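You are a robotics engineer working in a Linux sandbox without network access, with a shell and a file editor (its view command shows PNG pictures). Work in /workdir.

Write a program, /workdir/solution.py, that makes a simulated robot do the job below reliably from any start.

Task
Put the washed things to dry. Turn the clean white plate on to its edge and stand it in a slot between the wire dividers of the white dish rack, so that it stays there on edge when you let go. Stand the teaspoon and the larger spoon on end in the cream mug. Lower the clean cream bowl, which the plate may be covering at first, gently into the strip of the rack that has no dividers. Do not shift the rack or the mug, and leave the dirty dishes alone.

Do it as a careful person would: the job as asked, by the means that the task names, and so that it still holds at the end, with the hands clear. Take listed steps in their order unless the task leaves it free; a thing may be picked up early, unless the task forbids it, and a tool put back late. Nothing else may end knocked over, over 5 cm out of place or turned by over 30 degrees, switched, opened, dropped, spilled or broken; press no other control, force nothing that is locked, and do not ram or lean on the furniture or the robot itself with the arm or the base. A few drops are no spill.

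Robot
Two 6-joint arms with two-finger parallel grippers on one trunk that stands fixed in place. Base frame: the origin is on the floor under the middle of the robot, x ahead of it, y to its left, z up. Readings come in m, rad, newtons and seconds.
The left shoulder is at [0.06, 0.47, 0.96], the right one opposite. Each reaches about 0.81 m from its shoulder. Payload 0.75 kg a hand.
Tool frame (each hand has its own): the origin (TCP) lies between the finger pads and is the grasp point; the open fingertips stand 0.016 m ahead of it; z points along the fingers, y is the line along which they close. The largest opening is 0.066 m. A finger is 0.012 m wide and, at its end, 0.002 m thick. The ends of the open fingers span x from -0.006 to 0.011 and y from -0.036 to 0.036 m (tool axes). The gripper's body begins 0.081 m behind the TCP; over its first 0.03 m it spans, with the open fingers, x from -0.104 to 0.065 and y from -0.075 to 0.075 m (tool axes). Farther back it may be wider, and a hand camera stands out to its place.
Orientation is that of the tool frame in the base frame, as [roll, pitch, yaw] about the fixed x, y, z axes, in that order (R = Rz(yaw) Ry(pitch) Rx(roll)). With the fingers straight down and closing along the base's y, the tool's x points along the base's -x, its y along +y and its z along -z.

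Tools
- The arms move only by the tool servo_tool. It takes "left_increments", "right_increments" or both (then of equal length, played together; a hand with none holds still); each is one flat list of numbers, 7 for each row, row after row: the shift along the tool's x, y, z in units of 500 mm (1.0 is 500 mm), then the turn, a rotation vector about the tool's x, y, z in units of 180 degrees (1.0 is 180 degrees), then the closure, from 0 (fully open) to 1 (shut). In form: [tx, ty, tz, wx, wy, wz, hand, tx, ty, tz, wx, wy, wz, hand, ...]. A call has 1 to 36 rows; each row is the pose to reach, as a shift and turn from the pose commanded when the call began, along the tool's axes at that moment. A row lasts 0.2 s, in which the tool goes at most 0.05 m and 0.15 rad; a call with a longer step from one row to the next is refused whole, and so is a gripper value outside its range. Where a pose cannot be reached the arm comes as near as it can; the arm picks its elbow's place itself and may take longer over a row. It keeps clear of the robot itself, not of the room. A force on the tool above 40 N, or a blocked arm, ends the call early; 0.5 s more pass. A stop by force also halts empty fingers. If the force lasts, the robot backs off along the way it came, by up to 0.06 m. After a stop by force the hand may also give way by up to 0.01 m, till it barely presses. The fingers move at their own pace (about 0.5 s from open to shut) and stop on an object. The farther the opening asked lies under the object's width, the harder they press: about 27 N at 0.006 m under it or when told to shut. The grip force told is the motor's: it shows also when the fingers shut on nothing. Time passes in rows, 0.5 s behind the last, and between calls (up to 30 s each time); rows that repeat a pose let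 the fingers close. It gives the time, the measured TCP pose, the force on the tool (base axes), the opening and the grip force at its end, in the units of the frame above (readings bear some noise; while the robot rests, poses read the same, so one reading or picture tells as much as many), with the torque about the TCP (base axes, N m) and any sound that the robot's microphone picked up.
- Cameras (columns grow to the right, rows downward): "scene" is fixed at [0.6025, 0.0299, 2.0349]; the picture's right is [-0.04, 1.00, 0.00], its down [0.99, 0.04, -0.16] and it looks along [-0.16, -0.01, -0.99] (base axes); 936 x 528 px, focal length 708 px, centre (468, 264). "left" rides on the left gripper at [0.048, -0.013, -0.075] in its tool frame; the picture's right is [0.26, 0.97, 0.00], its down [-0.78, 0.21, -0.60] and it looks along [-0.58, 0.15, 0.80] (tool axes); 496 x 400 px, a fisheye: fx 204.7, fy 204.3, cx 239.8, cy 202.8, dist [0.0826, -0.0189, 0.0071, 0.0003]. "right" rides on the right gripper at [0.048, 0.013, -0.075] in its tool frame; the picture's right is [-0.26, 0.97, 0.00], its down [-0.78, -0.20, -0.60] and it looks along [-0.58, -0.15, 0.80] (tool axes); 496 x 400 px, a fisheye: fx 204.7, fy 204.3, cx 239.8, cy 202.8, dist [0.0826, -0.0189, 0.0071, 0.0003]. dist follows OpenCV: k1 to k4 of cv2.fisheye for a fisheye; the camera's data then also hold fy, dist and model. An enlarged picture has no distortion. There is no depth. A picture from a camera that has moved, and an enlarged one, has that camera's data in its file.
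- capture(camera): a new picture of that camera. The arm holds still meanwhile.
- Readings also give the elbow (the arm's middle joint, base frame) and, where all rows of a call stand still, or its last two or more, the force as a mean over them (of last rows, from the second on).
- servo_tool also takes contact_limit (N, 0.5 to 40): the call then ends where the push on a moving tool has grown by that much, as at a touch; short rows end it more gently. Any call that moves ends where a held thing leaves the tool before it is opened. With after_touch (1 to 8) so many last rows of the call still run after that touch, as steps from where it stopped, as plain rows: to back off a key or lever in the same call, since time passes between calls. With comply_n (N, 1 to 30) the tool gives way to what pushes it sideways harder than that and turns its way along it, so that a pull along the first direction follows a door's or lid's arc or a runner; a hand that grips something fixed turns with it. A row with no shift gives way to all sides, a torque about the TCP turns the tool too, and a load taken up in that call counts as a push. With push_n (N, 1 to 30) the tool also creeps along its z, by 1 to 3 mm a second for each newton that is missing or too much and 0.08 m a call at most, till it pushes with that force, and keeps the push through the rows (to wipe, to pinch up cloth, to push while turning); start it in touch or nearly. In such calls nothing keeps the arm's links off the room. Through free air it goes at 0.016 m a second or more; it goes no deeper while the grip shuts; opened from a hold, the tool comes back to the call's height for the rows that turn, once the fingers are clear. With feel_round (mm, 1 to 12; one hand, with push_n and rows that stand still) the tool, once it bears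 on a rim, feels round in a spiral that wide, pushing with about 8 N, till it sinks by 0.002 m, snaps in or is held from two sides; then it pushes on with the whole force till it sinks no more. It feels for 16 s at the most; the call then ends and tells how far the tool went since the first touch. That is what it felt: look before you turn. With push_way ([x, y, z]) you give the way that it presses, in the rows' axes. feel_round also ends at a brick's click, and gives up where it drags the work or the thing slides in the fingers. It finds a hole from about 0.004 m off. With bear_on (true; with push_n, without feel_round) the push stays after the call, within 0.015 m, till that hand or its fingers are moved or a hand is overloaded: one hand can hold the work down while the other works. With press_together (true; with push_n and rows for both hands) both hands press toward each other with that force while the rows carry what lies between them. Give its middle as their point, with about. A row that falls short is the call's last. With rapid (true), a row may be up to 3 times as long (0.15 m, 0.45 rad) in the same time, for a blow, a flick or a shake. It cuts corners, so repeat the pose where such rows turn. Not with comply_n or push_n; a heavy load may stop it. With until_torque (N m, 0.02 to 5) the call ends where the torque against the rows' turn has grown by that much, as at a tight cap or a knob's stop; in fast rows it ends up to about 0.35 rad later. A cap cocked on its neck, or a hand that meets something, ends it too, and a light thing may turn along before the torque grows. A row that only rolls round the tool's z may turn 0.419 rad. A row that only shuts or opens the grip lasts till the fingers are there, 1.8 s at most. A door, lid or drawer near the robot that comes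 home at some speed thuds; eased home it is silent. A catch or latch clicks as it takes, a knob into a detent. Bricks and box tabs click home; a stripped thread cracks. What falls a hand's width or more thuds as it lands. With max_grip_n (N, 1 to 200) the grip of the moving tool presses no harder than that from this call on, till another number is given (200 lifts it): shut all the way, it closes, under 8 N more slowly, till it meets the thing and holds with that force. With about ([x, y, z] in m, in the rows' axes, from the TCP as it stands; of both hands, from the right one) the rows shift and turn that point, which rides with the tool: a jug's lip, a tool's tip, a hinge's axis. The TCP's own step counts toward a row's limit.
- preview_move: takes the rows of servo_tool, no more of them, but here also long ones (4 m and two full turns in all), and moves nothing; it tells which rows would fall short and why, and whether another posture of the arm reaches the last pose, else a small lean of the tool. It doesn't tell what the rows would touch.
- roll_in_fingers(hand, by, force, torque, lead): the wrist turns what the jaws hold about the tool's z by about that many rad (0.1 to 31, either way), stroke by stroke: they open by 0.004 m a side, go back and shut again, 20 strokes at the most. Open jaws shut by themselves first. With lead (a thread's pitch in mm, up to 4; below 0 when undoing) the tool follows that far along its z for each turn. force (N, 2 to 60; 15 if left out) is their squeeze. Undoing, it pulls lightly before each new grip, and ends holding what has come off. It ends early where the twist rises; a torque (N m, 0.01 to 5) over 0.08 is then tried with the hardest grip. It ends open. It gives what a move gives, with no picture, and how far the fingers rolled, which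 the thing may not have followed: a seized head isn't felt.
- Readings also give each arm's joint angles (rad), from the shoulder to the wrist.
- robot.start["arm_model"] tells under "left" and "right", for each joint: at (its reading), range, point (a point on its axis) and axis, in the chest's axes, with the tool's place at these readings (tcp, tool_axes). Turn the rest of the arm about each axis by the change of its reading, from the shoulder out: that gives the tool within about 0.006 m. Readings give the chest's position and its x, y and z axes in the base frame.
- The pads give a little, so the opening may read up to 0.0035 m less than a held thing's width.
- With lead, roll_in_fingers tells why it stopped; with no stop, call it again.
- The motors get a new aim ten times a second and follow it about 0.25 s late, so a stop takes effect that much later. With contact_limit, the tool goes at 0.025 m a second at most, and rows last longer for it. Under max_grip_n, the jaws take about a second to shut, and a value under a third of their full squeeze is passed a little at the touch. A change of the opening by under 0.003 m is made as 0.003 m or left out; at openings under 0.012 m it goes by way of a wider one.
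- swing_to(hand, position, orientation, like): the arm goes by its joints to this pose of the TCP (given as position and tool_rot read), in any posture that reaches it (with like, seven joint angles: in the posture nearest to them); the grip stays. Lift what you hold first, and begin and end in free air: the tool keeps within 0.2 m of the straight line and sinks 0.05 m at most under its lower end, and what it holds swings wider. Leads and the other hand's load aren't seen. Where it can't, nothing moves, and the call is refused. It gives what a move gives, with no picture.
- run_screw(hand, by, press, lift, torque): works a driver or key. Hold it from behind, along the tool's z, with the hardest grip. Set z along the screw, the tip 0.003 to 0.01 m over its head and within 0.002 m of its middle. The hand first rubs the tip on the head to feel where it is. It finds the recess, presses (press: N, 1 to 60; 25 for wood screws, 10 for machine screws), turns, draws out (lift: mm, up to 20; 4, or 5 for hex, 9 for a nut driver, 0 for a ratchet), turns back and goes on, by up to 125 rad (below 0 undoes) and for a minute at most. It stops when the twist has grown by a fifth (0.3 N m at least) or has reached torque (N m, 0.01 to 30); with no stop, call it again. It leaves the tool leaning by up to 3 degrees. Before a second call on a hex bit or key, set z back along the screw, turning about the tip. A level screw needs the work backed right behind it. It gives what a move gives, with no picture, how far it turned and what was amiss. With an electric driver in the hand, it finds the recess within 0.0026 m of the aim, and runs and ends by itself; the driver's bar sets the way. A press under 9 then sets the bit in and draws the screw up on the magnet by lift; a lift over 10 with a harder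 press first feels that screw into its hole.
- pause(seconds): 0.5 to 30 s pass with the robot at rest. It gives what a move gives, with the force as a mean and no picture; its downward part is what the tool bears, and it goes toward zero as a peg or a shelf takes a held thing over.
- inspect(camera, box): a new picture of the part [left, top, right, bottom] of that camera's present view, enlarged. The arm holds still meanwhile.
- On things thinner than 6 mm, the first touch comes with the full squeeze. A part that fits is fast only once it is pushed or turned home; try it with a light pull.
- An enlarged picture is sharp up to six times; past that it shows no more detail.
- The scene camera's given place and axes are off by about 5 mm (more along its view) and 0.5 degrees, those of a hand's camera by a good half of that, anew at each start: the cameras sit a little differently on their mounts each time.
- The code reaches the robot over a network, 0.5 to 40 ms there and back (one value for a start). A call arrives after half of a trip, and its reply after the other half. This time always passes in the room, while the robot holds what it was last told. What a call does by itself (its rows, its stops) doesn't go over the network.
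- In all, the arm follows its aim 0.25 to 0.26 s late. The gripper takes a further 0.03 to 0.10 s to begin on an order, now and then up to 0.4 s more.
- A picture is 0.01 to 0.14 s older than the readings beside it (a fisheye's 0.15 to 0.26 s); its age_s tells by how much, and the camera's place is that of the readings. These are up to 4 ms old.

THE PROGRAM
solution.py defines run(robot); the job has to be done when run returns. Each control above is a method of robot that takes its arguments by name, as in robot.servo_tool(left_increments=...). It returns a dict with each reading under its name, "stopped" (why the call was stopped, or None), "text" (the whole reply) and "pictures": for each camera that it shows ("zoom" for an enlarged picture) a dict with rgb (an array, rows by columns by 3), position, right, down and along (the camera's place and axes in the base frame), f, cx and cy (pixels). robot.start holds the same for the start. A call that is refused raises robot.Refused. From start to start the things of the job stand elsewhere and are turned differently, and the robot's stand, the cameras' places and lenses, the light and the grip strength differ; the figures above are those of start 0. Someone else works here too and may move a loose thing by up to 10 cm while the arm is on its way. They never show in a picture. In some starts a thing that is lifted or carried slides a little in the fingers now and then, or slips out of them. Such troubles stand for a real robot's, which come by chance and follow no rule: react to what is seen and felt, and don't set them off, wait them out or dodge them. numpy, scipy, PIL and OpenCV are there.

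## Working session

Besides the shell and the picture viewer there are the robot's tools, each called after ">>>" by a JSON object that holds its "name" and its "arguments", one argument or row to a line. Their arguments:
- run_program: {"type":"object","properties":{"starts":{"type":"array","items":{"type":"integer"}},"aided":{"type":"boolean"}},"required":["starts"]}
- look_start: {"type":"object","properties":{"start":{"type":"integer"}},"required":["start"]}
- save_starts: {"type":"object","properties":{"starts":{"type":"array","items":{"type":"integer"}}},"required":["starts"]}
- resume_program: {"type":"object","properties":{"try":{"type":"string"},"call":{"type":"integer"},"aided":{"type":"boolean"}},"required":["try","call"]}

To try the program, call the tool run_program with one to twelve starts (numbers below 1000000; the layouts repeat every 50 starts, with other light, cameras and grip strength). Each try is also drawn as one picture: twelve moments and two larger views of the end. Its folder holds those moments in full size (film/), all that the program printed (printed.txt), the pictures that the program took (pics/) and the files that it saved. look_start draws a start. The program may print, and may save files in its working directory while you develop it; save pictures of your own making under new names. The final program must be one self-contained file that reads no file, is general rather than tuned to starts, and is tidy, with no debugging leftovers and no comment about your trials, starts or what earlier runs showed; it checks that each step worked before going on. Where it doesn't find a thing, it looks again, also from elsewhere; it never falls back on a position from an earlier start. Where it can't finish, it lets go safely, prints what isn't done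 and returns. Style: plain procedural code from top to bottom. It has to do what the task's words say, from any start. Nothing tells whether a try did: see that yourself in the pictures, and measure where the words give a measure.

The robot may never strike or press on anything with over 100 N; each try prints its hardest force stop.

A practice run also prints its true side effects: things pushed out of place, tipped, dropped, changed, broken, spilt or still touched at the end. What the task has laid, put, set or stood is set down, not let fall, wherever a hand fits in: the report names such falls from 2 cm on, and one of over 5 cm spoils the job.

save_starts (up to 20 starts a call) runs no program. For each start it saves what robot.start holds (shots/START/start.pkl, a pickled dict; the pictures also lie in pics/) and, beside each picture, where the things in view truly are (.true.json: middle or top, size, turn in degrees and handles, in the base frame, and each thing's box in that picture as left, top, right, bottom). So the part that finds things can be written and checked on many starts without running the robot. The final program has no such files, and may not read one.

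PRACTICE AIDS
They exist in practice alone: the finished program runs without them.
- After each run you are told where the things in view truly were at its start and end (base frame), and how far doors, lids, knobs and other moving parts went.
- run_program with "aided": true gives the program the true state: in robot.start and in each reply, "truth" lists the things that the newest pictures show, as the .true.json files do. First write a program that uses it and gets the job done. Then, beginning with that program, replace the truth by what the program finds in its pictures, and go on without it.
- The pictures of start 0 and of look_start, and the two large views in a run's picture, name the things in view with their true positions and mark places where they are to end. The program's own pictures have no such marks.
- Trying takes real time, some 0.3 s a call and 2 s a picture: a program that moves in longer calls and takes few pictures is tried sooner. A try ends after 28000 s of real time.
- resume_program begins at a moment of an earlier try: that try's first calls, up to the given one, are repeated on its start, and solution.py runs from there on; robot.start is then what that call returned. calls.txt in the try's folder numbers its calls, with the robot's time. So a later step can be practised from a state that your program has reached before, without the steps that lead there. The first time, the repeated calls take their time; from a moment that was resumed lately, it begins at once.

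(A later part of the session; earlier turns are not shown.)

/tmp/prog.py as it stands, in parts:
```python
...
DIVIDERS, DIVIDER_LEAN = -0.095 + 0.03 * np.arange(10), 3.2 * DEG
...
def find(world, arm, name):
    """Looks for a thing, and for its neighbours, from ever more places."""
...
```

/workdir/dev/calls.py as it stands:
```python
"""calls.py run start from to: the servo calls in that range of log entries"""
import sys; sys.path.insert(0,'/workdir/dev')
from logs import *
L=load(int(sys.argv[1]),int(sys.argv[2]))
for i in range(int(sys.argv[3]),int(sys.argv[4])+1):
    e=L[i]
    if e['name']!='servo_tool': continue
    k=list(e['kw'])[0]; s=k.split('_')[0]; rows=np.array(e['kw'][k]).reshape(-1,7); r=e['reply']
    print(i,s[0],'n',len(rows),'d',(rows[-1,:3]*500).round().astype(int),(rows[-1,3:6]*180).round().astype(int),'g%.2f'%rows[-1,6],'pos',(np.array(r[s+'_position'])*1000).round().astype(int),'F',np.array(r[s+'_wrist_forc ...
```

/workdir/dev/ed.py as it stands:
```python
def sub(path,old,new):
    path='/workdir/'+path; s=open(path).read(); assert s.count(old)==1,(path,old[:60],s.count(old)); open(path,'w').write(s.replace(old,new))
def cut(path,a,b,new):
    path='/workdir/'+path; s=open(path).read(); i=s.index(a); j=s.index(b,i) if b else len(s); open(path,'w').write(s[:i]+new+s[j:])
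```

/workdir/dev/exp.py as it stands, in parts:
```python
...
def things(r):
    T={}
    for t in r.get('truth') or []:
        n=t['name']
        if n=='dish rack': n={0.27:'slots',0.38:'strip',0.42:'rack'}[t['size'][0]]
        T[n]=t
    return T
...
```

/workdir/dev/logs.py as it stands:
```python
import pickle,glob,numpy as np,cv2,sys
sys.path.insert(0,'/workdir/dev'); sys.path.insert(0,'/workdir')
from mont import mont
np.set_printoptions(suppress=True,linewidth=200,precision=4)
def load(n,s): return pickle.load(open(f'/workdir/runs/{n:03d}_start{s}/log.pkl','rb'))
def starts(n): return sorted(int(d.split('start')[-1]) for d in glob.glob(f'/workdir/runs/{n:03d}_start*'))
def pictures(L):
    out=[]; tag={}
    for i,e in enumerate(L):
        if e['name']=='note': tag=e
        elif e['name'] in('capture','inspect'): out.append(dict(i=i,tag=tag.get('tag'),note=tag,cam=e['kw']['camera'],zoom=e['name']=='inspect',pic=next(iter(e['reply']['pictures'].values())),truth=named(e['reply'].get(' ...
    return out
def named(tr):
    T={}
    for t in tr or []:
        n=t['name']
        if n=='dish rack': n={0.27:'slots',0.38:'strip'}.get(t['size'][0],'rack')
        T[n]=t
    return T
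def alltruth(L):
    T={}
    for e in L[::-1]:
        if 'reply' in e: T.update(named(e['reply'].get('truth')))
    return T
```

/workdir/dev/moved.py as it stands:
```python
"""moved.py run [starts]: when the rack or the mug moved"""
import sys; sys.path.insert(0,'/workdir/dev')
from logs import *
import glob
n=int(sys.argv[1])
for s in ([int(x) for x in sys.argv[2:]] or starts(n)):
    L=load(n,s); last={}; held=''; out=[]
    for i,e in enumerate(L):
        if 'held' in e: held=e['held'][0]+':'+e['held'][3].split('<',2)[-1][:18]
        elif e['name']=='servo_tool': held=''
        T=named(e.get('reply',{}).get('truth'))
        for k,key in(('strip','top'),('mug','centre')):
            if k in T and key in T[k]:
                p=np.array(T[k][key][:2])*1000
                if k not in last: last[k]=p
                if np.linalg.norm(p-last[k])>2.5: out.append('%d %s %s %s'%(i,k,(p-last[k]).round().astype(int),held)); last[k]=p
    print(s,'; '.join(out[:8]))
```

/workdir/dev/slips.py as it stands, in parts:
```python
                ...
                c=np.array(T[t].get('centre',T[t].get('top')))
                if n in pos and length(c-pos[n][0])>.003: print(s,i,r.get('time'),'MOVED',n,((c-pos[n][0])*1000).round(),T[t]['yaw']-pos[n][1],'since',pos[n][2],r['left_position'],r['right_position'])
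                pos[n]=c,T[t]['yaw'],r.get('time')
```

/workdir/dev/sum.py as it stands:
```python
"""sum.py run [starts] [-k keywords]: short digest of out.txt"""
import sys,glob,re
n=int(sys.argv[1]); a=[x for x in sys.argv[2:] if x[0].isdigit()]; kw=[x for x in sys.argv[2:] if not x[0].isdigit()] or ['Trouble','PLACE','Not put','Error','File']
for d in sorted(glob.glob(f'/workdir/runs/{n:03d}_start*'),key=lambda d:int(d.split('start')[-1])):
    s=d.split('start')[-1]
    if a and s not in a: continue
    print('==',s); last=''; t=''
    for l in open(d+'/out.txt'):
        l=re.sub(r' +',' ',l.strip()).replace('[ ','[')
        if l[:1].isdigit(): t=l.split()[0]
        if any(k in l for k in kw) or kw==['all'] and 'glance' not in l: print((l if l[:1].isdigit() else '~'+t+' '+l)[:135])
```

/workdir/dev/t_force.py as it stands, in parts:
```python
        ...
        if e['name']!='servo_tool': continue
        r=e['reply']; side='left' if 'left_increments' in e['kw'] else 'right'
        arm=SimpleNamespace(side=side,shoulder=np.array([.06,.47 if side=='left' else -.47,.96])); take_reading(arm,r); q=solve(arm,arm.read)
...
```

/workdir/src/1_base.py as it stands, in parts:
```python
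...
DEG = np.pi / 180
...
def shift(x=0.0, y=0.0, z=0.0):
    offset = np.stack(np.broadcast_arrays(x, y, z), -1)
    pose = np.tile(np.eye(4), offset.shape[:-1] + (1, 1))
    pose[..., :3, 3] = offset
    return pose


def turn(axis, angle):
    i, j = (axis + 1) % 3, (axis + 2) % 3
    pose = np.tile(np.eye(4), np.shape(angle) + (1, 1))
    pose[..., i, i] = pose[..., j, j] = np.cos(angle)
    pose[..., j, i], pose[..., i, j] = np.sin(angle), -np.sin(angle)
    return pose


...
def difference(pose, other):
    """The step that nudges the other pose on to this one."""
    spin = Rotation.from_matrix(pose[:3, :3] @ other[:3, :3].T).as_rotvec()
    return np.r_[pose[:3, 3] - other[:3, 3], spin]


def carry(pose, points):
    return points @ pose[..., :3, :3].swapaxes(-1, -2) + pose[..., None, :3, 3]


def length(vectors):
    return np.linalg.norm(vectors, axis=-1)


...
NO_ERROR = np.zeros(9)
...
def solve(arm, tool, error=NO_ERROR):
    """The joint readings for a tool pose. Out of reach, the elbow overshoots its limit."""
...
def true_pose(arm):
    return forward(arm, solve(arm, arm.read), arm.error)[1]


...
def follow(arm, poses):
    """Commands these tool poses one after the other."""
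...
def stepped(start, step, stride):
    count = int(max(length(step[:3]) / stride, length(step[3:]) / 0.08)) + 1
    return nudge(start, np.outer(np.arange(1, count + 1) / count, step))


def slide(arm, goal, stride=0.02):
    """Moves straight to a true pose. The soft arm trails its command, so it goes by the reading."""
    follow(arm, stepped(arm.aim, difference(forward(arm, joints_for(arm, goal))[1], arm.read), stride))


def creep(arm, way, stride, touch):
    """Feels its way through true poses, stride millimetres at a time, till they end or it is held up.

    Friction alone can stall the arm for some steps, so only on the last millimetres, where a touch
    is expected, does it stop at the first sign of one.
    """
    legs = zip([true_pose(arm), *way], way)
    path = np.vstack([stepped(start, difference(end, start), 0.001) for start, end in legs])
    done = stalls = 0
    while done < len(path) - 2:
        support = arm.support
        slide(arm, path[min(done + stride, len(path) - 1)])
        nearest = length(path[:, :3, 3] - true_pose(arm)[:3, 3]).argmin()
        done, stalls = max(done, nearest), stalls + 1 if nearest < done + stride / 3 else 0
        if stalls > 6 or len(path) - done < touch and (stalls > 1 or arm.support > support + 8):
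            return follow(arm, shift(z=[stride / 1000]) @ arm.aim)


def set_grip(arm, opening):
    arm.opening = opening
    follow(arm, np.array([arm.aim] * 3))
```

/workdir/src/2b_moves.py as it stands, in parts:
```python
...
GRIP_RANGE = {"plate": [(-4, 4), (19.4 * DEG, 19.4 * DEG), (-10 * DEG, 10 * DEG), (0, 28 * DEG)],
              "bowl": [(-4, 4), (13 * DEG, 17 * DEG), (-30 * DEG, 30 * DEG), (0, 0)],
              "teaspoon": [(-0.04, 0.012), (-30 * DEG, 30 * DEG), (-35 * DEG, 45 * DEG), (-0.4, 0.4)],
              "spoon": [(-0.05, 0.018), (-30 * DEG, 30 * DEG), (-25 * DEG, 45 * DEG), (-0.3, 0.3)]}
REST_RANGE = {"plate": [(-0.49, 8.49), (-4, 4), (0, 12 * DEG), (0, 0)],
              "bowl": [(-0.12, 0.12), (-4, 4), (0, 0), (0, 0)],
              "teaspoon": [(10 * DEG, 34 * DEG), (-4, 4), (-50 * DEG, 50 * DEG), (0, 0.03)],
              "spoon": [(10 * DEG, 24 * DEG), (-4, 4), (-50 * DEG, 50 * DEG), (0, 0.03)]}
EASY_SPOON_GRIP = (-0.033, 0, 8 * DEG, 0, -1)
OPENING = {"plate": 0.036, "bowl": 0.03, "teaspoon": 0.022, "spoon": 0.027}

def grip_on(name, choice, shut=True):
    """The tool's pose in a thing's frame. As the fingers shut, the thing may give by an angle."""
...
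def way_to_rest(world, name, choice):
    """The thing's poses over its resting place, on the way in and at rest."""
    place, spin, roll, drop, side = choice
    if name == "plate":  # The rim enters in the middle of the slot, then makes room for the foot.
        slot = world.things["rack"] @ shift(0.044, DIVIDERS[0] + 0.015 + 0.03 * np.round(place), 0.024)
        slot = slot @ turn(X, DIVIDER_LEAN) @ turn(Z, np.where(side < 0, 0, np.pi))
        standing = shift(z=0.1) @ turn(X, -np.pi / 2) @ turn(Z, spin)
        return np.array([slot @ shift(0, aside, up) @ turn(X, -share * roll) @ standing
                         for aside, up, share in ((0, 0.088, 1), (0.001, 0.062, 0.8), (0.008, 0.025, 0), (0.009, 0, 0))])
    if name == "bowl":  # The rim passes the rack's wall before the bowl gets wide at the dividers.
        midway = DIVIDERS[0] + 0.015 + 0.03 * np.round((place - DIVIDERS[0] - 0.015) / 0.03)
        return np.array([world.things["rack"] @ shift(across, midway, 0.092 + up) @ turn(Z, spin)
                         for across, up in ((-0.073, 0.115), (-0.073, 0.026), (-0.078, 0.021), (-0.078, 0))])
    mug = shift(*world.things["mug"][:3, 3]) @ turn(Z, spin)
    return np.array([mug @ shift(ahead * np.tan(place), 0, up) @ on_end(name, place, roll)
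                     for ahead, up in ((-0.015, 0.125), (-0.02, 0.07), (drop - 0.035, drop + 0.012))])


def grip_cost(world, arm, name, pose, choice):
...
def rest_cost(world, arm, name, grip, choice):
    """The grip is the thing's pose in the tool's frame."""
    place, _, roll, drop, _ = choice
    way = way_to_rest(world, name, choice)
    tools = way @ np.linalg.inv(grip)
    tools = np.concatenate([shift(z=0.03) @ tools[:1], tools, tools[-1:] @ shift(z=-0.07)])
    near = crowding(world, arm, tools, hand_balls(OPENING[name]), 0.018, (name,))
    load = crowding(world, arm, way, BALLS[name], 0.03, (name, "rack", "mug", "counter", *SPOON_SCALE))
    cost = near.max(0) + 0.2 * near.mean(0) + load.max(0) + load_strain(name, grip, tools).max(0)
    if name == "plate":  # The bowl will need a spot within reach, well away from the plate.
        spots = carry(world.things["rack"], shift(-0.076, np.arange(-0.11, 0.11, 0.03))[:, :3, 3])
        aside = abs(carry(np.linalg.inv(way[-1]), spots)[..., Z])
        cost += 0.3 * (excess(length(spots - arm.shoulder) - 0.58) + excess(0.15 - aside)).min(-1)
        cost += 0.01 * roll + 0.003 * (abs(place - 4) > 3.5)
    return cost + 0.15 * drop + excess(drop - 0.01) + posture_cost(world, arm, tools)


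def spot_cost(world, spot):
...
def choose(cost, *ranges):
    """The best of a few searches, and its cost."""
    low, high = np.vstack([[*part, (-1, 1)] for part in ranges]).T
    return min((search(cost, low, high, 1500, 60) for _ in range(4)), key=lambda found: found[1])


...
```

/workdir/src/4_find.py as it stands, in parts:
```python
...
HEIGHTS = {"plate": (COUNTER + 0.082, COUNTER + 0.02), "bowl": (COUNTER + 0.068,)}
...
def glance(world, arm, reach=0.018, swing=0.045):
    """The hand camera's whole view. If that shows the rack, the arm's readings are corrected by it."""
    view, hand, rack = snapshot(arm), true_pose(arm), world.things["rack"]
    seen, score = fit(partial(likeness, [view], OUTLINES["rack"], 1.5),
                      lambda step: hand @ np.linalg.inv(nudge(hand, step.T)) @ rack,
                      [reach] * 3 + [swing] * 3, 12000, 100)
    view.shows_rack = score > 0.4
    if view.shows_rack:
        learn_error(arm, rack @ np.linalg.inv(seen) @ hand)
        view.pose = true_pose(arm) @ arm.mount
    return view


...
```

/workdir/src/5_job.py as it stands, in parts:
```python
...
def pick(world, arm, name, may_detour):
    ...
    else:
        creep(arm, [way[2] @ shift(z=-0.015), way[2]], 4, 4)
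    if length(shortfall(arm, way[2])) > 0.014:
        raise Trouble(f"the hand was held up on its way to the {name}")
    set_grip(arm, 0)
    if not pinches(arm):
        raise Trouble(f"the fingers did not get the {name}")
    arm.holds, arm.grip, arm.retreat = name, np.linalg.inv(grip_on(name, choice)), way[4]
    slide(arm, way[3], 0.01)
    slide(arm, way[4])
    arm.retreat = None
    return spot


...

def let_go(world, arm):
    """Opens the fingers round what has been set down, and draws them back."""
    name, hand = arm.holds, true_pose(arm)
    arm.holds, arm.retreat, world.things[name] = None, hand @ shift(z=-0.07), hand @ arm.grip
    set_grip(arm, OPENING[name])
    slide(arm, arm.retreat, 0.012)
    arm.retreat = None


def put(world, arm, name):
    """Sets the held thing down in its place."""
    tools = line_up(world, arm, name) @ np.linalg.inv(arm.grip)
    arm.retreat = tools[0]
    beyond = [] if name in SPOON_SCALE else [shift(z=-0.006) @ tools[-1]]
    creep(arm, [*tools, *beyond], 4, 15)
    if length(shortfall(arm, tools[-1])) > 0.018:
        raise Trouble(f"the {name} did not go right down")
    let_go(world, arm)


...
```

```bash
cd /workdir
python3 - <<'E'
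import sys; sys.path.insert(0,'/workdir/dev')
from ed import *
cut('src/1_base.py','def creep(','def set_grip(','''def creep(arm, way, stride, touch=0):
    """Feels its way through true poses, stride millimetres at a time, till they end or it is held up.

    Friction alone can stall the arm for some steps, so only on the last millimetres, where a touch
    is expected, does it stop at the first sign of one. Once held up, it stops pressing.
    """
    legs = zip([true_pose(arm), *way], way)
    path = np.vstack([stepped(start, difference(end, start), 0.001) for start, end in legs])
    done = stalls = 0
    while done < len(path) - 2:
        support = arm.support
        slide(arm, path[min(done + stride, len(path) - 1)])
        nearest = length(path[:, :3, 3] - true_pose(arm)[:3, 3]).argmin()
        done, stalls = max(done, nearest), stalls + 1 if nearest < done + stride / 3 else 0
        touches = len(path) - done < touch and (stalls > 1 or arm.support > support + 8)
        if touches or stalls > 6 or arm.support > 20:
            return follow(arm, stepped(arm.aim, difference(arm.read, arm.aim), 0.02))


''')
sub('src/2b_moves.py','"bowl": [(-0.12, 0.12), (-4, 4), (0, 0), (0, 0)],','"bowl": [(-0.49, 7.49), (-4, 4), (0, 0), (0, 0)],')
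sub('src/2b_moves.py','"bowl": 0.03, "teaspoon"','"bowl": 0.036, "teaspoon"')
sub('src/2b_moves.py','EASY_SPOON_GRIP =','''# Along the strip, the bowl has most room before the first divider, and else midway between two.
BOWL_SPOTS = np.r_[-0.12, DIVIDERS[:7] + 0.012]
EASY_SPOON_GRIP =''')
cut('src/2b_moves.py','    if name == "bowl":  # The rim passes','    mug = shift(','''    if name == "bowl":  # Tipped a little, its rim is under the rack's top wire before it fills the strip.
        spot = world.things["rack"] @ shift(0, BOWL_SPOTS[np.round(place).astype(int)], 0.092)
        return np.array([spot @ shift(across, 0, up) @ turn(Y, -tip * DEG) @ turn(Z, spin) for across, up, tip in
                         ((-0.074, 0.115, 12), (-0.075, 0.044, 12), (-0.0795, 0.031, 8), (-0.079, 0.016, 0), (-0.079, 0, 0))])
''')
sub('src/2b_moves.py','''        spots = carry(world.things["rack"], shift(-0.076, np.arange(-0.11, 0.11, 0.03))[:, :3, 3])
''','''        spots = carry(world.things["rack"], shift(-0.079, BOWL_SPOTS)[:, :3, 3])
''')
sub('src/2b_moves.py','''        cost += 0.01 * roll + 0.003 * (abs(place - 4) > 3.5)
''','''        cost += 0.01 * roll + 0.003 * (abs(place - 4) > 3.5)
    if name == "bowl":
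        cost += 0.004 * (place > 0.5)
''')
sub('src/4_find.py','view.shows_rack = score > 0.4','view.shows_rack = score > (0.25 if arm.holds in HEIGHTS else 0.4)  # A held dish hides much of it.')
sub('src/5_job.py','''    slide(arm, way[3], 0.01)
    slide(arm, way[4])
''','''    creep(arm, way[3:4], 7)
    slide(arm, way[4])
''')
cut('src/5_job.py','def let_go(','def put(','''def let_go(world, arm):
    """Opens the fingers round what has been set down, and draws them back."""
    name, hand = arm.holds, true_pose(arm)
    way = shift(z=[0.035, 0.07]) @ hand if name == "bowl" else hand @ shift(z=[-0.035, -0.07])
    arm.holds, arm.retreat, world.things[name] = None, way[1], hand @ arm.grip
    set_grip(arm, OPENING[name])
    creep(arm, way[:1], 7)
    slide(arm, way[1], 0.012)
    arm.retreat = None


''')
E
python3 dev/build.py diag; cat > dev/t_bowl.py <<'E'
import sys; sys.path.insert(0,'/workdir/dev')
from show import *
for r,s in eval(sys.argv[1]):
    L=load(r,s); n=[e for e in L if e['name']=='note' and 'things' in e and 'bowl' in e['things'] and not e['holds']]
    n=[e for e in n if 'pick' in e['tag']][-1]
    mk=lambda side,o:SimpleNamespace(side=side,outward=o,shoulder=np.array([.06,.47*o,.96]),error=NO_ERROR,opening=.066,holds=None,grip=None,read=shift(.3,.47*o,1.2)@turn(Y,np.pi),aim=shift(.3,.47*o,1.2)@turn(Y,np.pi))
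    l,rt=mk('left',1),mk('right',-1); w=SimpleNamespace(arms=[l,rt],things=n['things'],middle=np.r_[n['things']['rack'][:2,3],.9],left_limit=.6)
    def cost(c): return grip_cost(w,l,'bowl',w.things['bowl'],c[:5])+rest_cost(w,l,'bowl',np.linalg.inv(grip_on('bowl',c[:5])),c[5:])
    c,v=choose(cost,GRIP_RANGE['bowl'],REST_RANGE['bowl']); way=way_to_rest(w,'bowl',c[5:]); print(r,s,'%.4f'%v,c.round(2),solve(l,way[-1]@grip_on('bowl',c[:5])).round(2),(np.linalg.inv(w.things['rack'])@way[0])[:3,2].round(2))
E
python3 dev/t_bowl.py "[(19,1),(19,9),(19,11),(19,22),(18,4)]"
```

```text
19 1 0.0026 [-0.35  0.3   0.2   0.    0.72 -0.49 -2.87  0.    0.    0.86] [-0.79  0.27  1.5   0.01  1.01 -2.18] [-0.21  0.    0.98]
19 9 0.0069 [-0.08  0.3  -0.3   0.   -0.06  2.08 -1.52  0.    0.   -0.79] [-0.92  0.54  1.1   0.06  1.09  2.18] [-0.21 -0.    0.98]
19 11 0.0156 [-1.39  0.23  0.35  0.    1.    6.46 -0.61  0.    0.   -0.75] [-1.1   0.33  1.47 -0.12  0.94 -2.14] [-0.21  0.    0.98]
19 22 0.0016 [ 0.83  0.3   0.04  0.   -0.58 -0.49 -2.22  0.    0.    0.13] [-1.03  0.38  1.32 -0.15  1.17  1.97] [-0.21 -0.    0.98]
18 4 0.0019 [-1.08  0.3  -0.29  0.    0.57 -0.03 -0.83  0.    0.   -0.16] [-1.01  0.44  1.26 -0.05  1.03 -0.7 ] [-0.21  0.    0.98]
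```

>>> {"name": "run_program", "arguments": {
  "starts": [51,59,61,72,0,2],
  "aided": true
}}

```text
start 51: the program ran to its end; ended at 656 s after 530 calls; force stops 0; side effects: none; picture: runs/020_start51/film.png
truly, at the start (base frame, m): side plate middle [0.46, 0.38, 0.972], turned -90.0 degrees; dish rack top [0.351, -0.044, 0.924], turned 85.0 degrees; teaspoon middle [0.37, -0.32, 0.907], turned -180.0 degrees; spoon middle [0.309, -0.345, 0.909], turned -180.0 degrees; cereal bowl middle [0.46, 0.38, 0.934], turned -90.0 degrees; dish rack top [0.485, -0.015, 0.924], turned 85.0 degrees; spray bottle middle [0.4, 0.655, 1.035], turned -10.0 degrees; mug middle [0.48, -0.318, 0.947], turned -90.0 degrees; kitchen scale tare button middle [0.299, 0.765, 0.919], slid to -0.0 (shut 0.0, open 0.002); dish cloth middle [0.39, -0.747, 0.904], its own corners [[0.253, -0.63, 0.903], [0.267, -0.881, 0.904], [0.526, -0.867, 0.905], [0.509, -0.611, 0.903]], 100% lying open; dishwasher power button middle [0.272, -0.355, 0.776], slid to -0.0 (shut 0.0, open 0.002); front ring knob middle [0.613, -0.359, 0.913], turned to 0.0 degrees (shut 0.0, open 270.0); kitchen scale middle [0.385, 0.82, 0.909], turned -90.0 degrees; kettle switch middle [0.596, 0.718, 0.938], turned to 0.0 degrees (shut 0.0, open 14.0)
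truly, at the end (base frame, m): side plate middle [0.355, -0.04, 1.024], turned -4.0 degrees; dish rack top [0.351, -0.044, 0.924], turned 85.0 degrees; teaspoon middle [0.489, -0.279, 0.971], turned -110.0 degrees; drying mug top [0.48, -0.3, 0.907], turned -90.0 degrees; spoon middle [0.482, -0.274, 0.983], turned -93.0 degrees; cereal bowl middle [0.49, 0.106, 0.958], turned -79.0 degrees; dish rack top [0.485, -0.015, 0.924], turned 85.0 degrees; spray bottle trigger middle [0.364, 0.661, 1.125], turned to -0.0 degrees (shut 0.0, open 20.0); mug middle [0.48, -0.318, 0.947], turned -90.0 degrees; spray bottle middle [0.4, 0.655, 1.035], turned -10.0 degrees; front ring knob middle [0.613, -0.359, 0.913], turned to 0.0 degrees (shut 0.0, open 270.0); cooker hood light button middle [0.604, -0.378, 1.562], slid to -0.0 (shut 0.0, open 0.002)
truly, parts that move: kitchen scale tare button slides from 0 (shut) to 2 (open) mm: -0 at the start, -0 to -0 on the way, -0 at the end; dishwasher power button slides from 0 (shut) to 2 (open) mm: -0 at the start, -0 to -0 on the way, -0 at the end; front ring knob turns from 0 (shut) to 270 (open) degrees: 0 at the start, 0 to 0 on the way, 0 at the end; kettle switch turns from 0 (shut) to 14 (open) degrees: 0 at the start, 0 to 0 on the way, 0 at the end; spray bottle trigger turns from 0 (shut) to 20 (open) degrees: -0 at the start, -0 to -0 on the way, -0 at the end; back ring knob turns from 0 (shut) to 270 (open) degrees: 0 at the start, 0 to 0 on the way, 0 at the end; cooker hood light button slides from 0 (shut) to 2 (open) mm: -0 at the start, -0 to -0 on the way, -0 at the end; top drawer slides from 0 (shut) to 475 (open) mm: 0 at the start, 0 to 0 on the way, 0 at the end

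start 59: the program ran to its end; ended at 584 s after 507 calls; force stops 0; side effects: none; picture: runs/020_start59/film.png
truly, at the start (base frame, m): side plate middle [0.56, 0.38, 0.972], turned -90.0 degrees; dish rack top [0.548, 0.04, 0.924], turned -90.0 degrees; teaspoon middle [0.578, -0.284, 0.907], turned -138.0 degrees; drying mug top [0.613, -0.39, 0.907], turned -95.0 degrees; spoon middle [0.409, -0.345, 0.909], turned -180.0 degrees; cereal bowl middle [0.56, 0.38, 0.934], turned -90.0 degrees; dish rack top [0.417, 0.0, 0.924], turned -90.0 degrees; spray bottle trigger middle [0.464, 0.661, 1.125], turned to -0.0 degrees (shut 0.0, open 20.0); spray bottle middle [0.5, 0.655, 1.035], turned -10.0 degrees; dishwasher program dial middle [0.363, -0.413, 0.782], turned to 0.0 degrees (shut 0.0, open 240.0); mug middle [0.611, -0.408, 0.947], turned -95.0 degrees; kitchen scale tare button middle [0.399, 0.765, 0.919], slid to -0.0 (shut 0.0, open 0.002); dish cloth middle [0.49, -0.747, 0.904], its own corners [[0.353, -0.63, 0.903], [0.367, -0.881, 0.904], [0.626, -0.867, 0.905], [0.609, -0.611, 0.903]], 100% lying open
truly, at the end (base frame, m): side plate middle [0.537, 0.142, 1.02], turned -7.0 degrees; dish rack top [0.548, 0.035, 0.924], turned -90.0 degrees; teaspoon middle [0.619, -0.363, 0.975], turned -80.0 degrees; drying mug top [0.613, -0.39, 0.907], turned -95.0 degrees; spoon middle [0.637, -0.401, 0.983], turned 160.0 degrees; cereal bowl middle [0.423, -0.027, 0.958], turned 178.0 degrees; dish rack top [0.417, -0.004, 0.924], turned -90.0 degrees; spray bottle middle [0.5, 0.655, 1.035], turned -10.0 degrees; mug middle [0.611, -0.408, 0.947], turned -95.0 degrees; front ring knob middle [0.713, -0.359, 0.913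], turned to 0.0 degrees (shut 0.0, open 270.0)
truly, parts that move: spray bottle trigger turns from 0 (shut) to 20 (open) degrees: -0 at the start, -0 to -0 on the way, -0 at the end; dishwasher program dial turns from 0 (shut) to 240 (open) degrees: 0 at the start, 0 to 0 on the way, 0 at the end; kitchen scale tare button slides from 0 (shut) to 2 (open) mm: -0 at the start, -0 to -0 on the way, -0 at the end; front ring knob turns from 0 (shut) to 270 (open) degrees: 0 at the start, 0 to 0 on the way, 0 at the end; kettle switch turns from 0 (shut) to 14 (open) degrees: 0 at the start, 0 to 0 on the way, 0 at the end; kettle lid turns from 0 (shut) to 82 (open) degrees: -0 at the start, -0 to -0 on the way, -0 at the end; top drawer slides from 0 (shut) to 475 (open) mm: 0 at the start, 0 to 0 on the way, 0 at the end; second drawer slides from 0 (shut) to 475 (open) mm: 0 at the start, 0 to 0 on the way, 0 at the end

start 61: the program ran to its end; ended at 210 s after 108 calls; force stops 0; side effects: side plate is still touched; picture: runs/020_start61/film.png
truly, at the start (base frame, m): side plate middle [0.46, 0.33, 0.972], turned -90.0 degrees; dish rack top [0.376, 0.097, 0.913], turned 0.0 degrees; teaspoon middle [0.309, -0.33, 0.907], turned -14.0 degrees; spoon middle [0.309, -0.395, 0.909], turned -180.0 degrees; dish rack top [0.416, -0.034, 0.915], turned 0.0 degrees; spray bottle trigger middle [0.364, 0.611, 1.125], turned to -0.0 degrees (shut 0.0, open 20.0); spray bottle middle [0.4, 0.605, 1.035], turned -10.0 degrees; mug middle [0.508, -0.36, 0.947], turned -81.0 degrees; kitchen scale tare button middle [0.299, 0.715, 0.919], slid to -0.0 (shut 0.0, open 0.002); kitchen scale middle [0.385, 0.77, 0.909], turned -90.0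 degrees; front ring knob middle [0.613, -0.409, 0.913], turned to 0.0 degrees (shut 0.0, open 270.0); kettle switch middle [0.596, 0.668, 0.938], turned to 0.0 degrees (shut 0.0, open 14.0); dish cloth middle [0.39, -0.797, 0.904], its own corners [[0.253, -0.68, 0.903], [0.267, -0.931, 0.904], [0.526, -0.917, 0.905], [0.509, -0.661, 0.903]], 100% lying open; back ring knob middle [0.613, -0.289, 0.913], turned to 0.0 degrees (shut 0.0, open 270.0)
truly, at the end (base frame, m): side plate middle [0.529, 0.558, 1.335], turned 90.0 degrees; dish rack top [0.376, 0.097, 0.913], turned 0.0 degrees; teaspoon middle [0.309, -0.33, 0.907], turned -14.0 degrees; spoon middle [0.309, -0.395, 0.909], turned -180.0 degrees; cereal bowl middle [0.46, 0.33, 0.934], turned -90.0 degrees; dish rack top [0.416, -0.034, 0.915], turned 0.0 degrees; mug middle [0.508, -0.36, 0.947], turned -81.0 degrees; front ring knob middle [0.613, -0.409, 0.913], turned to 0.0 degrees (shut 0.0, open 270.0); spray bottle middle [0.4, 0.605, 1.035], turned -10.0 degrees; back ring knob middle [0.613, -0.289, 0.913], turned to 0.0 degrees (shut 0.0, open 270.0)
truly, parts that move: spray bottle trigger turns from 0 (shut) to 20 (open) degrees: -0 at the start, -0 to -0 on the way, -0 at the end; kitchen scale tare button slides from 0 (shut) to 2 (open) mm: -0 at the start, -0 to -0 on the way, -0 at the end; front ring knob turns from 0 (shut) to 270 (open) degrees: 0 at the start, 0 to 0 on the way, 0 at the end; kettle switch turns from 0 (shut) to 14 (open) degrees: 0 at the start, 0 to 0 on the way, 0 at the end; back ring knob turns from 0 (shut) to 270 (open) degrees: 0 at the start, 0 to 0 on the way, 0 at the end; dishwasher program dial turns from 0 (shut) to 240 (open) degrees: 0 at the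 start, 0 to 0 on the way, 0 at the end; kettle lid turns from 0 (shut) to 82 (open) degrees: -0 at the start, -0 to -0 on the way, -0 at the end; top drawer slides from 0 (shut) to 475 (open) mm: 0 at the start, 0 to 0 on the way, 0 at the end
CRASH

start 72: the program ran to its end; ended at 762 s after 591 calls; force stops 0; side effects: none; picture: runs/020_start72/film.png
truly, at the start (base frame, m): side plate middle [0.46, 0.43, 0.972], turned -90.0 degrees; dish rack top [0.448, 0.09, 0.924], turned -90.0 degrees; teaspoon middle [0.344, -0.192, 0.907], turned 178.0 degrees; spoon middle [0.309, -0.295, 0.909], turned -180.0 degrees; cereal bowl middle [0.46, 0.43, 0.934], turned -90.0 degrees; dish rack top [0.317, 0.05, 0.924], turned -90.0 degrees; mug middle [0.493, -0.356, 0.947], turned 114.0 degrees; dish rack middle [0.4, 0.05, 0.963], turned -90.0 degrees; dish cloth middle [0.39, -0.697, 0.904], its own corners [[0.253, -0.58, 0.903], [0.267, -0.831, 0.904], [0.526, -0.817, 0.905], [0.509, -0.561, 0.903]], 100% lying open
truly, at the end (base frame, m): side plate middle [0.443, 0.167, 1.021], turned -5.0 degrees; dish rack top [0.448, 0.09, 0.924], turned -90.0 degrees; teaspoon middle [0.511, -0.35, 0.972], turned -115.0 degrees; drying mug top [0.5, -0.372, 0.907], turned 114.0 degrees; spoon middle [0.494, -0.345, 0.983], turned -88.0 degrees; cereal bowl middle [0.323, -0.068, 0.958], turned -145.0 degrees; dish rack top [0.317, 0.05, 0.924], turned -90.0 degrees; spray bottle trigger middle [0.364, 0.711, 1.125], turned to -0.0 degrees (shut 0.0, open 20.0); mug middle [0.493, -0.356, 0.947], turned 114.0 degrees; spray bottle middle [0.4, 0.705, 1.035], turned -10.0 degrees; front ring knob middle [0.613, -0.309, 0.913], turned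 to 0.0 degrees (shut 0.0, open 270.0)
truly, parts that move: dishwasher program dial turns from 0 (shut) to 240 (open) degrees: 0 at the start, 0 to 0 on the way, 0 at the end; front ring knob turns from 0 (shut) to 270 (open) degrees: 0 at the start, 0 to 0 on the way, 0 at the end; spray bottle trigger turns from 0 (shut) to 20 (open) degrees: -0 at the start, -0 to -0 on the way, -0 at the end; back ring knob turns from 0 (shut) to 270 (open) degrees: 0 at the start, 0 to 0 on the way, 0 at the end; kitchen scale tare button slides from 0 (shut) to 2 (open) mm: -0 at the start, -0 to -0 on the way, -0 at the end; top drawer slides from 0 (shut) to 475 (open) mm: 0 at the start, 0 to 0 on the way, 0 at the end; kettle switch turns from 0 (shut) to 14 (open) degrees: 0 at the start, 0 to 0 on the way, 0 at the end; second drawer slides from 0 (shut) to 475 (open) mm: 0 at the start, 0 to 0 on the way, 0 at the end

start 0: the program ran to its end; ended at 587 s after 507 calls; force stops 0; side effects: none; picture: runs/020_start0/film.png
truly, at the start (base frame, m): side plate middle [0.56, 0.38, 0.972], turned -90.0 degrees; dish rack top [0.548, 0.04, 0.924], turned -90.0 degrees; teaspoon middle [0.427, -0.264, 0.907], turned -172.0 degrees; drying mug top [0.603, -0.372, 0.907], turned -88.0 degrees; spoon middle [0.409, -0.345, 0.909], turned -180.0 degrees; cereal bowl middle [0.56, 0.38, 0.934], turned -90.0 degrees; dish rack top [0.417, 0.0, 0.924], turned -90.0 degrees; spray bottle middle [0.5, 0.655, 1.035], turned -10.0 degrees; mug middle [0.604, -0.39, 0.947], turned -88.0 degrees; dishwasher program dial middle [0.363, -0.413, 0.782], turned to 0.0 degrees (shut 0.0, open 240.0); kitchen scale tare button middle [0.399, 0.765, 0.919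], slid to -0.0 (shut 0.0, open 0.002); dish cloth middle [0.49, -0.747, 0.904], its own corners [[0.353, -0.63, 0.903], [0.367, -0.881, 0.904], [0.626, -0.867, 0.905], [0.609, -0.611, 0.903]], 100% lying open
truly, at the end (base frame, m): side plate middle [0.54, 0.143, 1.02], turned -7.0 degrees; dish rack top [0.548, 0.036, 0.924], turned -90.0 degrees; teaspoon middle [0.622, -0.354, 0.973], turned -125.0 degrees; drying mug top [0.603, -0.372, 0.907], turned -88.0 degrees; spoon middle [0.63, -0.375, 0.983], turned 178.0 degrees; cereal bowl middle [0.423, -0.028, 0.958], turned 164.0 degrees; dish rack top [0.417, -0.003, 0.924], turned -90.0 degrees; spray bottle middle [0.5, 0.655, 1.035], turned -10.0 degrees; mug middle [0.604, -0.39, 0.947], turned -88.0 degrees; front ring knob middle [0.713, -0.359, 0.913], turned to 0.0 degrees (shut 0.0, open 270.0)
truly, parts that move: dishwasher program dial turns from 0 (shut) to 240 (open) degrees: 0 at the start, 0 to 0 on the way, 0 at the end; kitchen scale tare button slides from 0 (shut) to 2 (open) mm: -0 at the start, -0 to -0 on the way, -0 at the end; spray bottle trigger turns from 0 (shut) to 20 (open) degrees: -0 at the start, -0 to -0 on the way, -0 at the end; front ring knob turns from 0 (shut) to 270 (open) degrees: 0 at the start, 0 to 0 on the way, 0 at the end; kettle switch turns from 0 (shut) to 14 (open) degrees: 0 at the start, 0 to 0 on the way, 0 at the end; top drawer slides from 0 (shut) to 475 (open) mm: 0 at the start, 0 to 0 on the way, 0 at the end; second drawer slides from 0 (shut) to 475 (open) mm: 0 at the start, 0 to 0 on the way, 0 at the end; back ring knob turns from 0 (shut) to 270 (open) degrees: 0 at the start, 0 to 0 on the way, 0 at the end

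start 2: the program ran to its end; ended at 533 s after 440 calls; force stops 1, the hardest at 40 N; side effects: none; picture: runs/020_start2/film.png
truly, at the start (base frame, m): side plate middle [0.46, 0.38, 0.972], turned -90.0 degrees; dish rack top [0.448, 0.04, 0.924], turned -90.0 degrees; teaspoon middle [0.322, -0.436, 0.907], turned -151.0 degrees; spoon middle [0.309, -0.345, 0.909], turned -180.0 degrees; cereal bowl middle [0.46, 0.38, 0.934], turned -90.0 degrees; dish rack top [0.317, 0.0, 0.924], turned -90.0 degrees; spray bottle trigger middle [0.364, 0.661, 1.125], turned to -0.0 degrees (shut 0.0, open 20.0); spray bottle middle [0.4, 0.655, 1.035], turned -10.0 degrees; mug middle [0.48, -0.318, 0.947], turned -90.0 degrees; kitchen scale tare button middle [0.299, 0.765, 0.919], slid to -0.0 (shut 0.0, open 0.002); dishwasher program dial middle [0.263, -0.413, 0.782], turned to 0.0 degrees (shut 0.0, open 240.0); dish cloth middle [0.39, -0.747, 0.904], its own corners [[0.253, -0.63, 0.903], [0.267, -0.881, 0.904], [0.526, -0.867, 0.905], [0.509, -0.611, 0.903]], 100% lying open; front ring knob middle [0.613, -0.359, 0.913], turned to 0.0 degrees (shut 0.0, open 270.0); kitchen scale middle [0.385, 0.82, 0.909], turned -90.0 degrees; kettle switch middle [0.596, 0.718, 0.938], turned to 0.0 degrees (shut 0.0, open 14.0)
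truly, at the end (base frame, m): side plate middle [0.452, 0.113, 1.02], turned -4.0 degrees; dish rack top [0.448, 0.035, 0.924], turned -90.0 degrees; teaspoon middle [0.486, -0.277, 0.972], turned -94.0 degrees; drying mug top [0.48, -0.3, 0.907], turned -90.0 degrees; spoon middle [0.47, -0.269, 0.987], turned -97.0 degrees; cereal bowl middle [0.323, -0.123, 0.958], turned -134.0 degrees; dish rack top [0.317, -0.004, 0.924], turned -90.0 degrees; spray bottle middle [0.4, 0.655, 1.035], turned -10.0 degrees; mug middle [0.48, -0.318, 0.947], turned -90.0 degrees; front ring knob middle [0.613, -0.359, 0.913], turned to 0.0 degrees (shut 0.0, open 270.0); cooker hood low fan button middle [0.604, -0.428, 1.562], slid to -0.0 (shut 0.0, open 0.002); cooker hood high fan button middle [0.604, -0.463, 1.562], slid to -0.0 (shut 0.0, open 0.002); cooker hood light button middle [0.604, -0.378, 1.562], slid to -0.0 (shut 0.0, open 0.002); dishwasher program dial middle [0.263, -0.413, 0.782], turned to 0.0 degrees (shut 0.0, open 240.0)
truly, parts that move: spray bottle trigger turns from 0 (shut) to 20 (open) degrees: -0 at the start, -0 to -0 on the way, -0 at the end; kitchen scale tare button slides from 0 (shut) to 2 (open) mm: -0 at the start, -0 to -0 on the way, -0 at the end; dishwasher program dial turns from 0 (shut) to 240 (open) degrees: 0 at the start, 0 to 0 on the way, 0 at the end; front ring knob turns from 0 (shut) to 270 (open) degrees: 0 at the start, 0 to 0 on the way, 0 at the end; kettle switch turns from 0 (shut) to 14 (open) degrees: 0 at the start, 0 to 0 on the way, 0 at the end; back ring knob turns from 0 (shut) to 270 (open) degrees: 0 at the start, 0 to 0 on the way, 0 at the end; cooker hood low fan button slides from 0 (shut) to 2 (open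) mm: -0 at the start, -0 to -0 on the way, -0 at the end; cooker hood light button slides from 0 (shut) to 2 (open) mm: -0 at the start, -0 to -0 on the way, -0 at the end
```

```bash
cd /workdir && tail -22 runs/020_start61/out.txt | cut -c1-170; python3 dev/moved.py 20; python3 dev/sum.py 20 0 2 51 59 72 Trouble NOT
```

```text
Trouble: the left arm fell short
116 choose 0.095 [ 7.3  -1.39  0.    0.   -0.57]
Trouble: the left arm fell short
118 choose 0.095 [ 7.16 -1.39  0.    0.    0.37]
Trouble: the left arm fell short
120 choose 0.095 [ 7.21 -1.39  0.    0.    0.48]
Trouble: the left arm fell short
Traceback (most recent call last):
  File "/workdir/dev/hook.py", line 17, in wrapped
    try: run(Recorder(robot))
         ~~~^^^^^^^^^^^^^^^^^
  File "solution.py", line 1211, in _run
    try: _main(robot)
         ~~~~~^^^^^^^
  File "solution.py", line 1133, in run
    put_to_dry(world, arm, name)
    ~~~~~~~~~~^^^^^^^^^^^^^^^^^^
  File "solution.py", line 1107, in put_to_dry
    attempt(set_down, world, arm, world.things[name])
                                  ~~~~~~~~~~~~^^^^^^
KeyError: 'bowl'
cpu 68 calls 122
0 552 strip [ 0 -3] 
2 108 strip [ 0 -3] 
51 
59 334 strip [ 0 -4] 
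61 
72 
== 0
== 2
~427 Trouble: the left arm stopped in row 2 (left hand): the force on the tool passed its limit at 40 N (the readings are from after th
== 51
~225 Trouble: the teaspoon is not where it was
== 59
== 72
~149 Trouble: the teaspoon has been moved
~196 Trouble: the fingers did not get the teaspoon
~307 Trouble: the teaspoon has been moved
```

```bash
cd /workdir && cut -c1-150 runs/020_start61/out.txt | head -42; python3 dev/calls.py 20 61 55 100 | cut -c1-130 | tail -22
```

```text
2 rack 0.65 [0.415 0.051 0.909] [ 1.4 -1.9]
6   glance l orient 0.66 18mm 2.4deg
12   glance r orient 0.83 18mm 3.0deg
17   glance l find 0.61 12mm 1.3deg
23   glance l find 0.52 21mm 2.0deg
29   glance l find 0.55 18mm 1.9deg
31  recognise plate 3 best 0.40 other 0.41 [0.457 0.331 1.01 ] tilt 3 err [ 0 -1 28] askew 0.68
31  recognise bowl 3 best 0.00 other 0.28 NONE askew 0.24
31 choose 0.015 [-0.54  0.34 -0.08  0.36 -0.44 -0.08 -3.82  0.19  0.   -0.86]
36   glance l pick 0.35
36  sight plate 0.48 True [ -1. -18.  -4.] 0deg err [ -1 -19  25]
36 choose 0.017 [-0.69  0.34 -0.17  0.49 -1.   -0.44 -3.67  0.08  0.   -0.15]
39   glance l pick 0.44 16mm 2.7deg
39  sight plate 0.64 True [-0. 18. -0.] 0deg err [-1 -1 24]
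39 choose 0.015 [-0.62  0.34 -0.15  0.41 -0.92 -0.49 -3.74  0.15  0.   -0.81]
42   glance l pick 0.42 2mm 0.6deg
42  sight plate 0.64 True [-0. -0.  1.] 0deg err [-1 -2 25]
46  sight plate 0.61 True [ 5. -6. -3.] 0deg err [ 4 -7 23]
57  short pick [0. 0. 0.] w 0.0359
66 choose 0.007 [ 0.02 -3.74  0.17  0.   -0.8 ]
Trouble: the left arm fell short
69 choose 0.006 [-0.27  2.55  0.17  0.   -0.92]
Trouble: the left arm fell short
73 choose 0.007 [ 0.26 -3.74  0.17  0.   -0.59]
Trouble: the left arm fell short
78 choose 0.006 [ 0.28  2.55  0.17  0.   -0.75]
Trouble: the left arm fell short
80 choose 0.006 [-0.27  2.55  0.17  0.   -0.78]
Trouble: the left arm fell short
82 choose 0.006 [ 0.46  2.55  0.17  0.   -0.7 ]
Trouble: the left arm fell short
Trouble: the left arm fell short
Trouble: the left arm fell short
Trouble: the left arm fell short
Trouble: the left arm fell short
Trouble: the left arm fell short
Trouble: the left arm fell short
Trouble: the left arm fell short
Trouble: the left arm fell short
Trouble: the left arm fell short
Trouble: the left arm fell short
Trouble: the left arm fell short
79 r n 2 d [0 0 0] [0 0 0] g0.00 pos [ 341 -366 1212] F [1 1 1] w0.0659 bend1.27 
80 l n 18 d [ 342  249 -117] [-40  43   4] g1.00 pos [ 497  586 1400] F [ 6  2 16] w0.0040 bend0.84 
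81 r n 2 d [0 0 0] [0 0 0] g0.00 pos [ 341 -366 1213] F [1 0 0] w0.0659 bend1.27 
82 l n 18 d [ 350  261 -121] [-41  43   4] g1.00 pos [ 500  583 1397] F [ 4  1 10] w0.0040 bend0.85 
83 l n 18 d [175 152 -79] [-35  25 -20] g1.00 pos [ 501  581 1396] F [ 3 -1  4] w0.0038 bend0.85 
84 l n 18 d [115 138 -96] [-34  16 -20] g1.00 pos [ 501  577 1392] F [-2 -1 -7] w0.0038 bend0.85 
85 l n 18 d [173 177 -76] [-26  33  40] g1.00 pos [ 502  576 1391] F [-1  0 -6] w0.0038 bend0.85 
86 r n 3 d [0 0 0] [0 0 0] g0.67 pos [ 341 -366 1213] F [1 1 1] w0.0217 bend1.27 
87 l n 18 d [155 161 -84] [-26  31  37] g1.00 pos [ 503  571 1389] F [7 1 8] w0.0036 bend0.85 
88 r n 3 d [0 0 0] [0 0 0] g0.67 pos [ 341 -367 1212] F [1 0 0] w0.0217 bend1.27 
89 l n 18 d [155 147 -79] [-20  32  35] g1.00 pos [ 504  568 1388] F [ 1 -1 -9] w0.0036 bend0.85 
90 r n 3 d [0 0 0] [0 0 0] g0.67 pos [ 341 -367 1212] F [0 0 0] w0.0217 bend1.27 
91 l n 18 d [154 164 -66] [-26  29  38] g1.00 pos [ 504  565 1387] F [  1  -2 -12] w0.0036 bend0.85 
92 r n 3 d [0 0 0] [0 0 0] g0.67 pos [ 341 -367 1212] F [0 1 0] w0.0217 bend1.27 
93 l n 18 d [164 179 -74] [-28  30  38] g1.00 pos [ 503  564 1388] F [6 1 3] w0.0036 bend0.85 
94 r n 3 d [0 0 0] [0 0 0] g0.67 pos [ 341 -367 1212] F [ 0  0 -1] w0.0217 bend1.27 
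95 l n 18 d [145 142 -97] [-22  30  36] g1.00 pos [ 501  560 1387] F [6 2 0] w0.0036 bend0.86 
96 r n 3 d [0 0 0] [0 0 0] g0.67 pos [ 341 -367 1212] F [ 1  1 -1] w0.0217 bend1.27 
97 l n 18 d [162 138 -74] [-20  32  40] g1.00 pos [ 501  556 1389] F [ 5  0 -7] w0.0036 bend0.87 
98 r n 3 d [0 0 0] [0 0 0] g0.59 pos [ 341 -367 1212] F [-1 -1 -4] w0.0268 bend1.27 
99 l n 18 d [159 186 -53] [-32  28  38] g1.00 pos [ 501  554 1388] F [  2   1 -13] w0.0036 bend0.86 
100 r n 3 d [0 0 0] [0 0 0] g0.59 pos [ 341 -367 1213] F [-1  0 -2] w0.0268 bend1.27 
```

```bash
cd /workdir && python3 - <<'E'
import sys; sys.path.insert(0,'/workdir/dev')
from show import *
L=load(20,61)
for i in range(63,84):
    e=L[i]
    if e['name']=='servo_tool' and 'left_increments' in e['kw']:
        r=e['reply']; t=r['text']; print(i,np.round(r['left_joint angles'],2),np.round(r['left_position'],3), t[t.find('reach')-70:t.find('reach')+160].replace('\n',' ') if 'reach' in t and i<71 else '')
print([ (j['at'],j['range']) for j in L[0]['reply']['arm_model']['left']['joints']] if 'arm_model' in L[0]['reply'] else L[0]['reply'].keys())
E
python3 dev/show.py 20 61 18,24,30,45 -rack -next
```

```text
63 [ 0.17 -0.48  0.    2.44  0.42  0.39 -2.28] [0.388 0.384 1.008] 
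64 [ 0.16 -0.49  0.    2.42  0.41  0.43 -2.28] [0.386 0.383 1.013] 
65 [ 0.17 -0.51  0.    2.29  0.3   0.59 -2.16] [0.389 0.38  1.052] 
66 [ 0.62 -0.81  0.    1.7   0.18  0.55 -1.59] [0.257 0.306 1.425] 
67 [ 0.7  -0.86  0.    1.59  0.17  0.53 -1.49] [0.204 0.327 1.485]  0.534, -1.489] left_elbow: [-0.0839, 0.591, 1.2012] left hand out of reach, approached as far as the arm can: row 4 (row 4: the arm can't take that pose from this posture; short by 0.01 m and 0.017 rad) right_position: [0.342, -0
69 [ 0.77 -1.03  0.    1.2   0.38  0.34 -0.74] [-0.014  0.508  1.637] 
70 [ 0.8  -0.9   0.    0.98  0.5   0.36  0.34] [-0.033  0.516  1.673] 
71 [ 0.63 -0.6   0.    1.    0.65  0.62  0.83] [0.137 0.328 1.631] 
73 [ 1.25 -0.74  0.    0.99  1.34  1.04  0.79] [-0.105  0.434  1.601] 
74 [ 1.92 -0.79  0.    0.91  1.82  1.41  1.03] [-0.057  0.706  1.548] 
75 [ 2.62 -0.86  0.    0.83  2.34  1.62  1.41] [0.28  0.763 1.485] 
76 [ 3.06 -1.    0.    0.83  2.67  1.74  1.68] [0.489 0.595 1.406] 
78 [ 3.06 -1.    0.    0.84  2.7   1.74  1.69] [0.493 0.59  1.403] 
80 [ 3.06 -1.01  0.    0.84  2.72  1.75  1.7 ] [0.497 0.586 1.4  ] 
82 [ 3.06 -1.02  0.    0.85  2.74  1.75  1.7 ] [0.5   0.583 1.397] 
83 [ 3.06 -1.02  0.    0.85  2.75  1.76  1.71] [0.501 0.581 1.396] Traceback (most recent call last):
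  File "<stdin>", line 8, in <module>
KeyError: 'joints'
```

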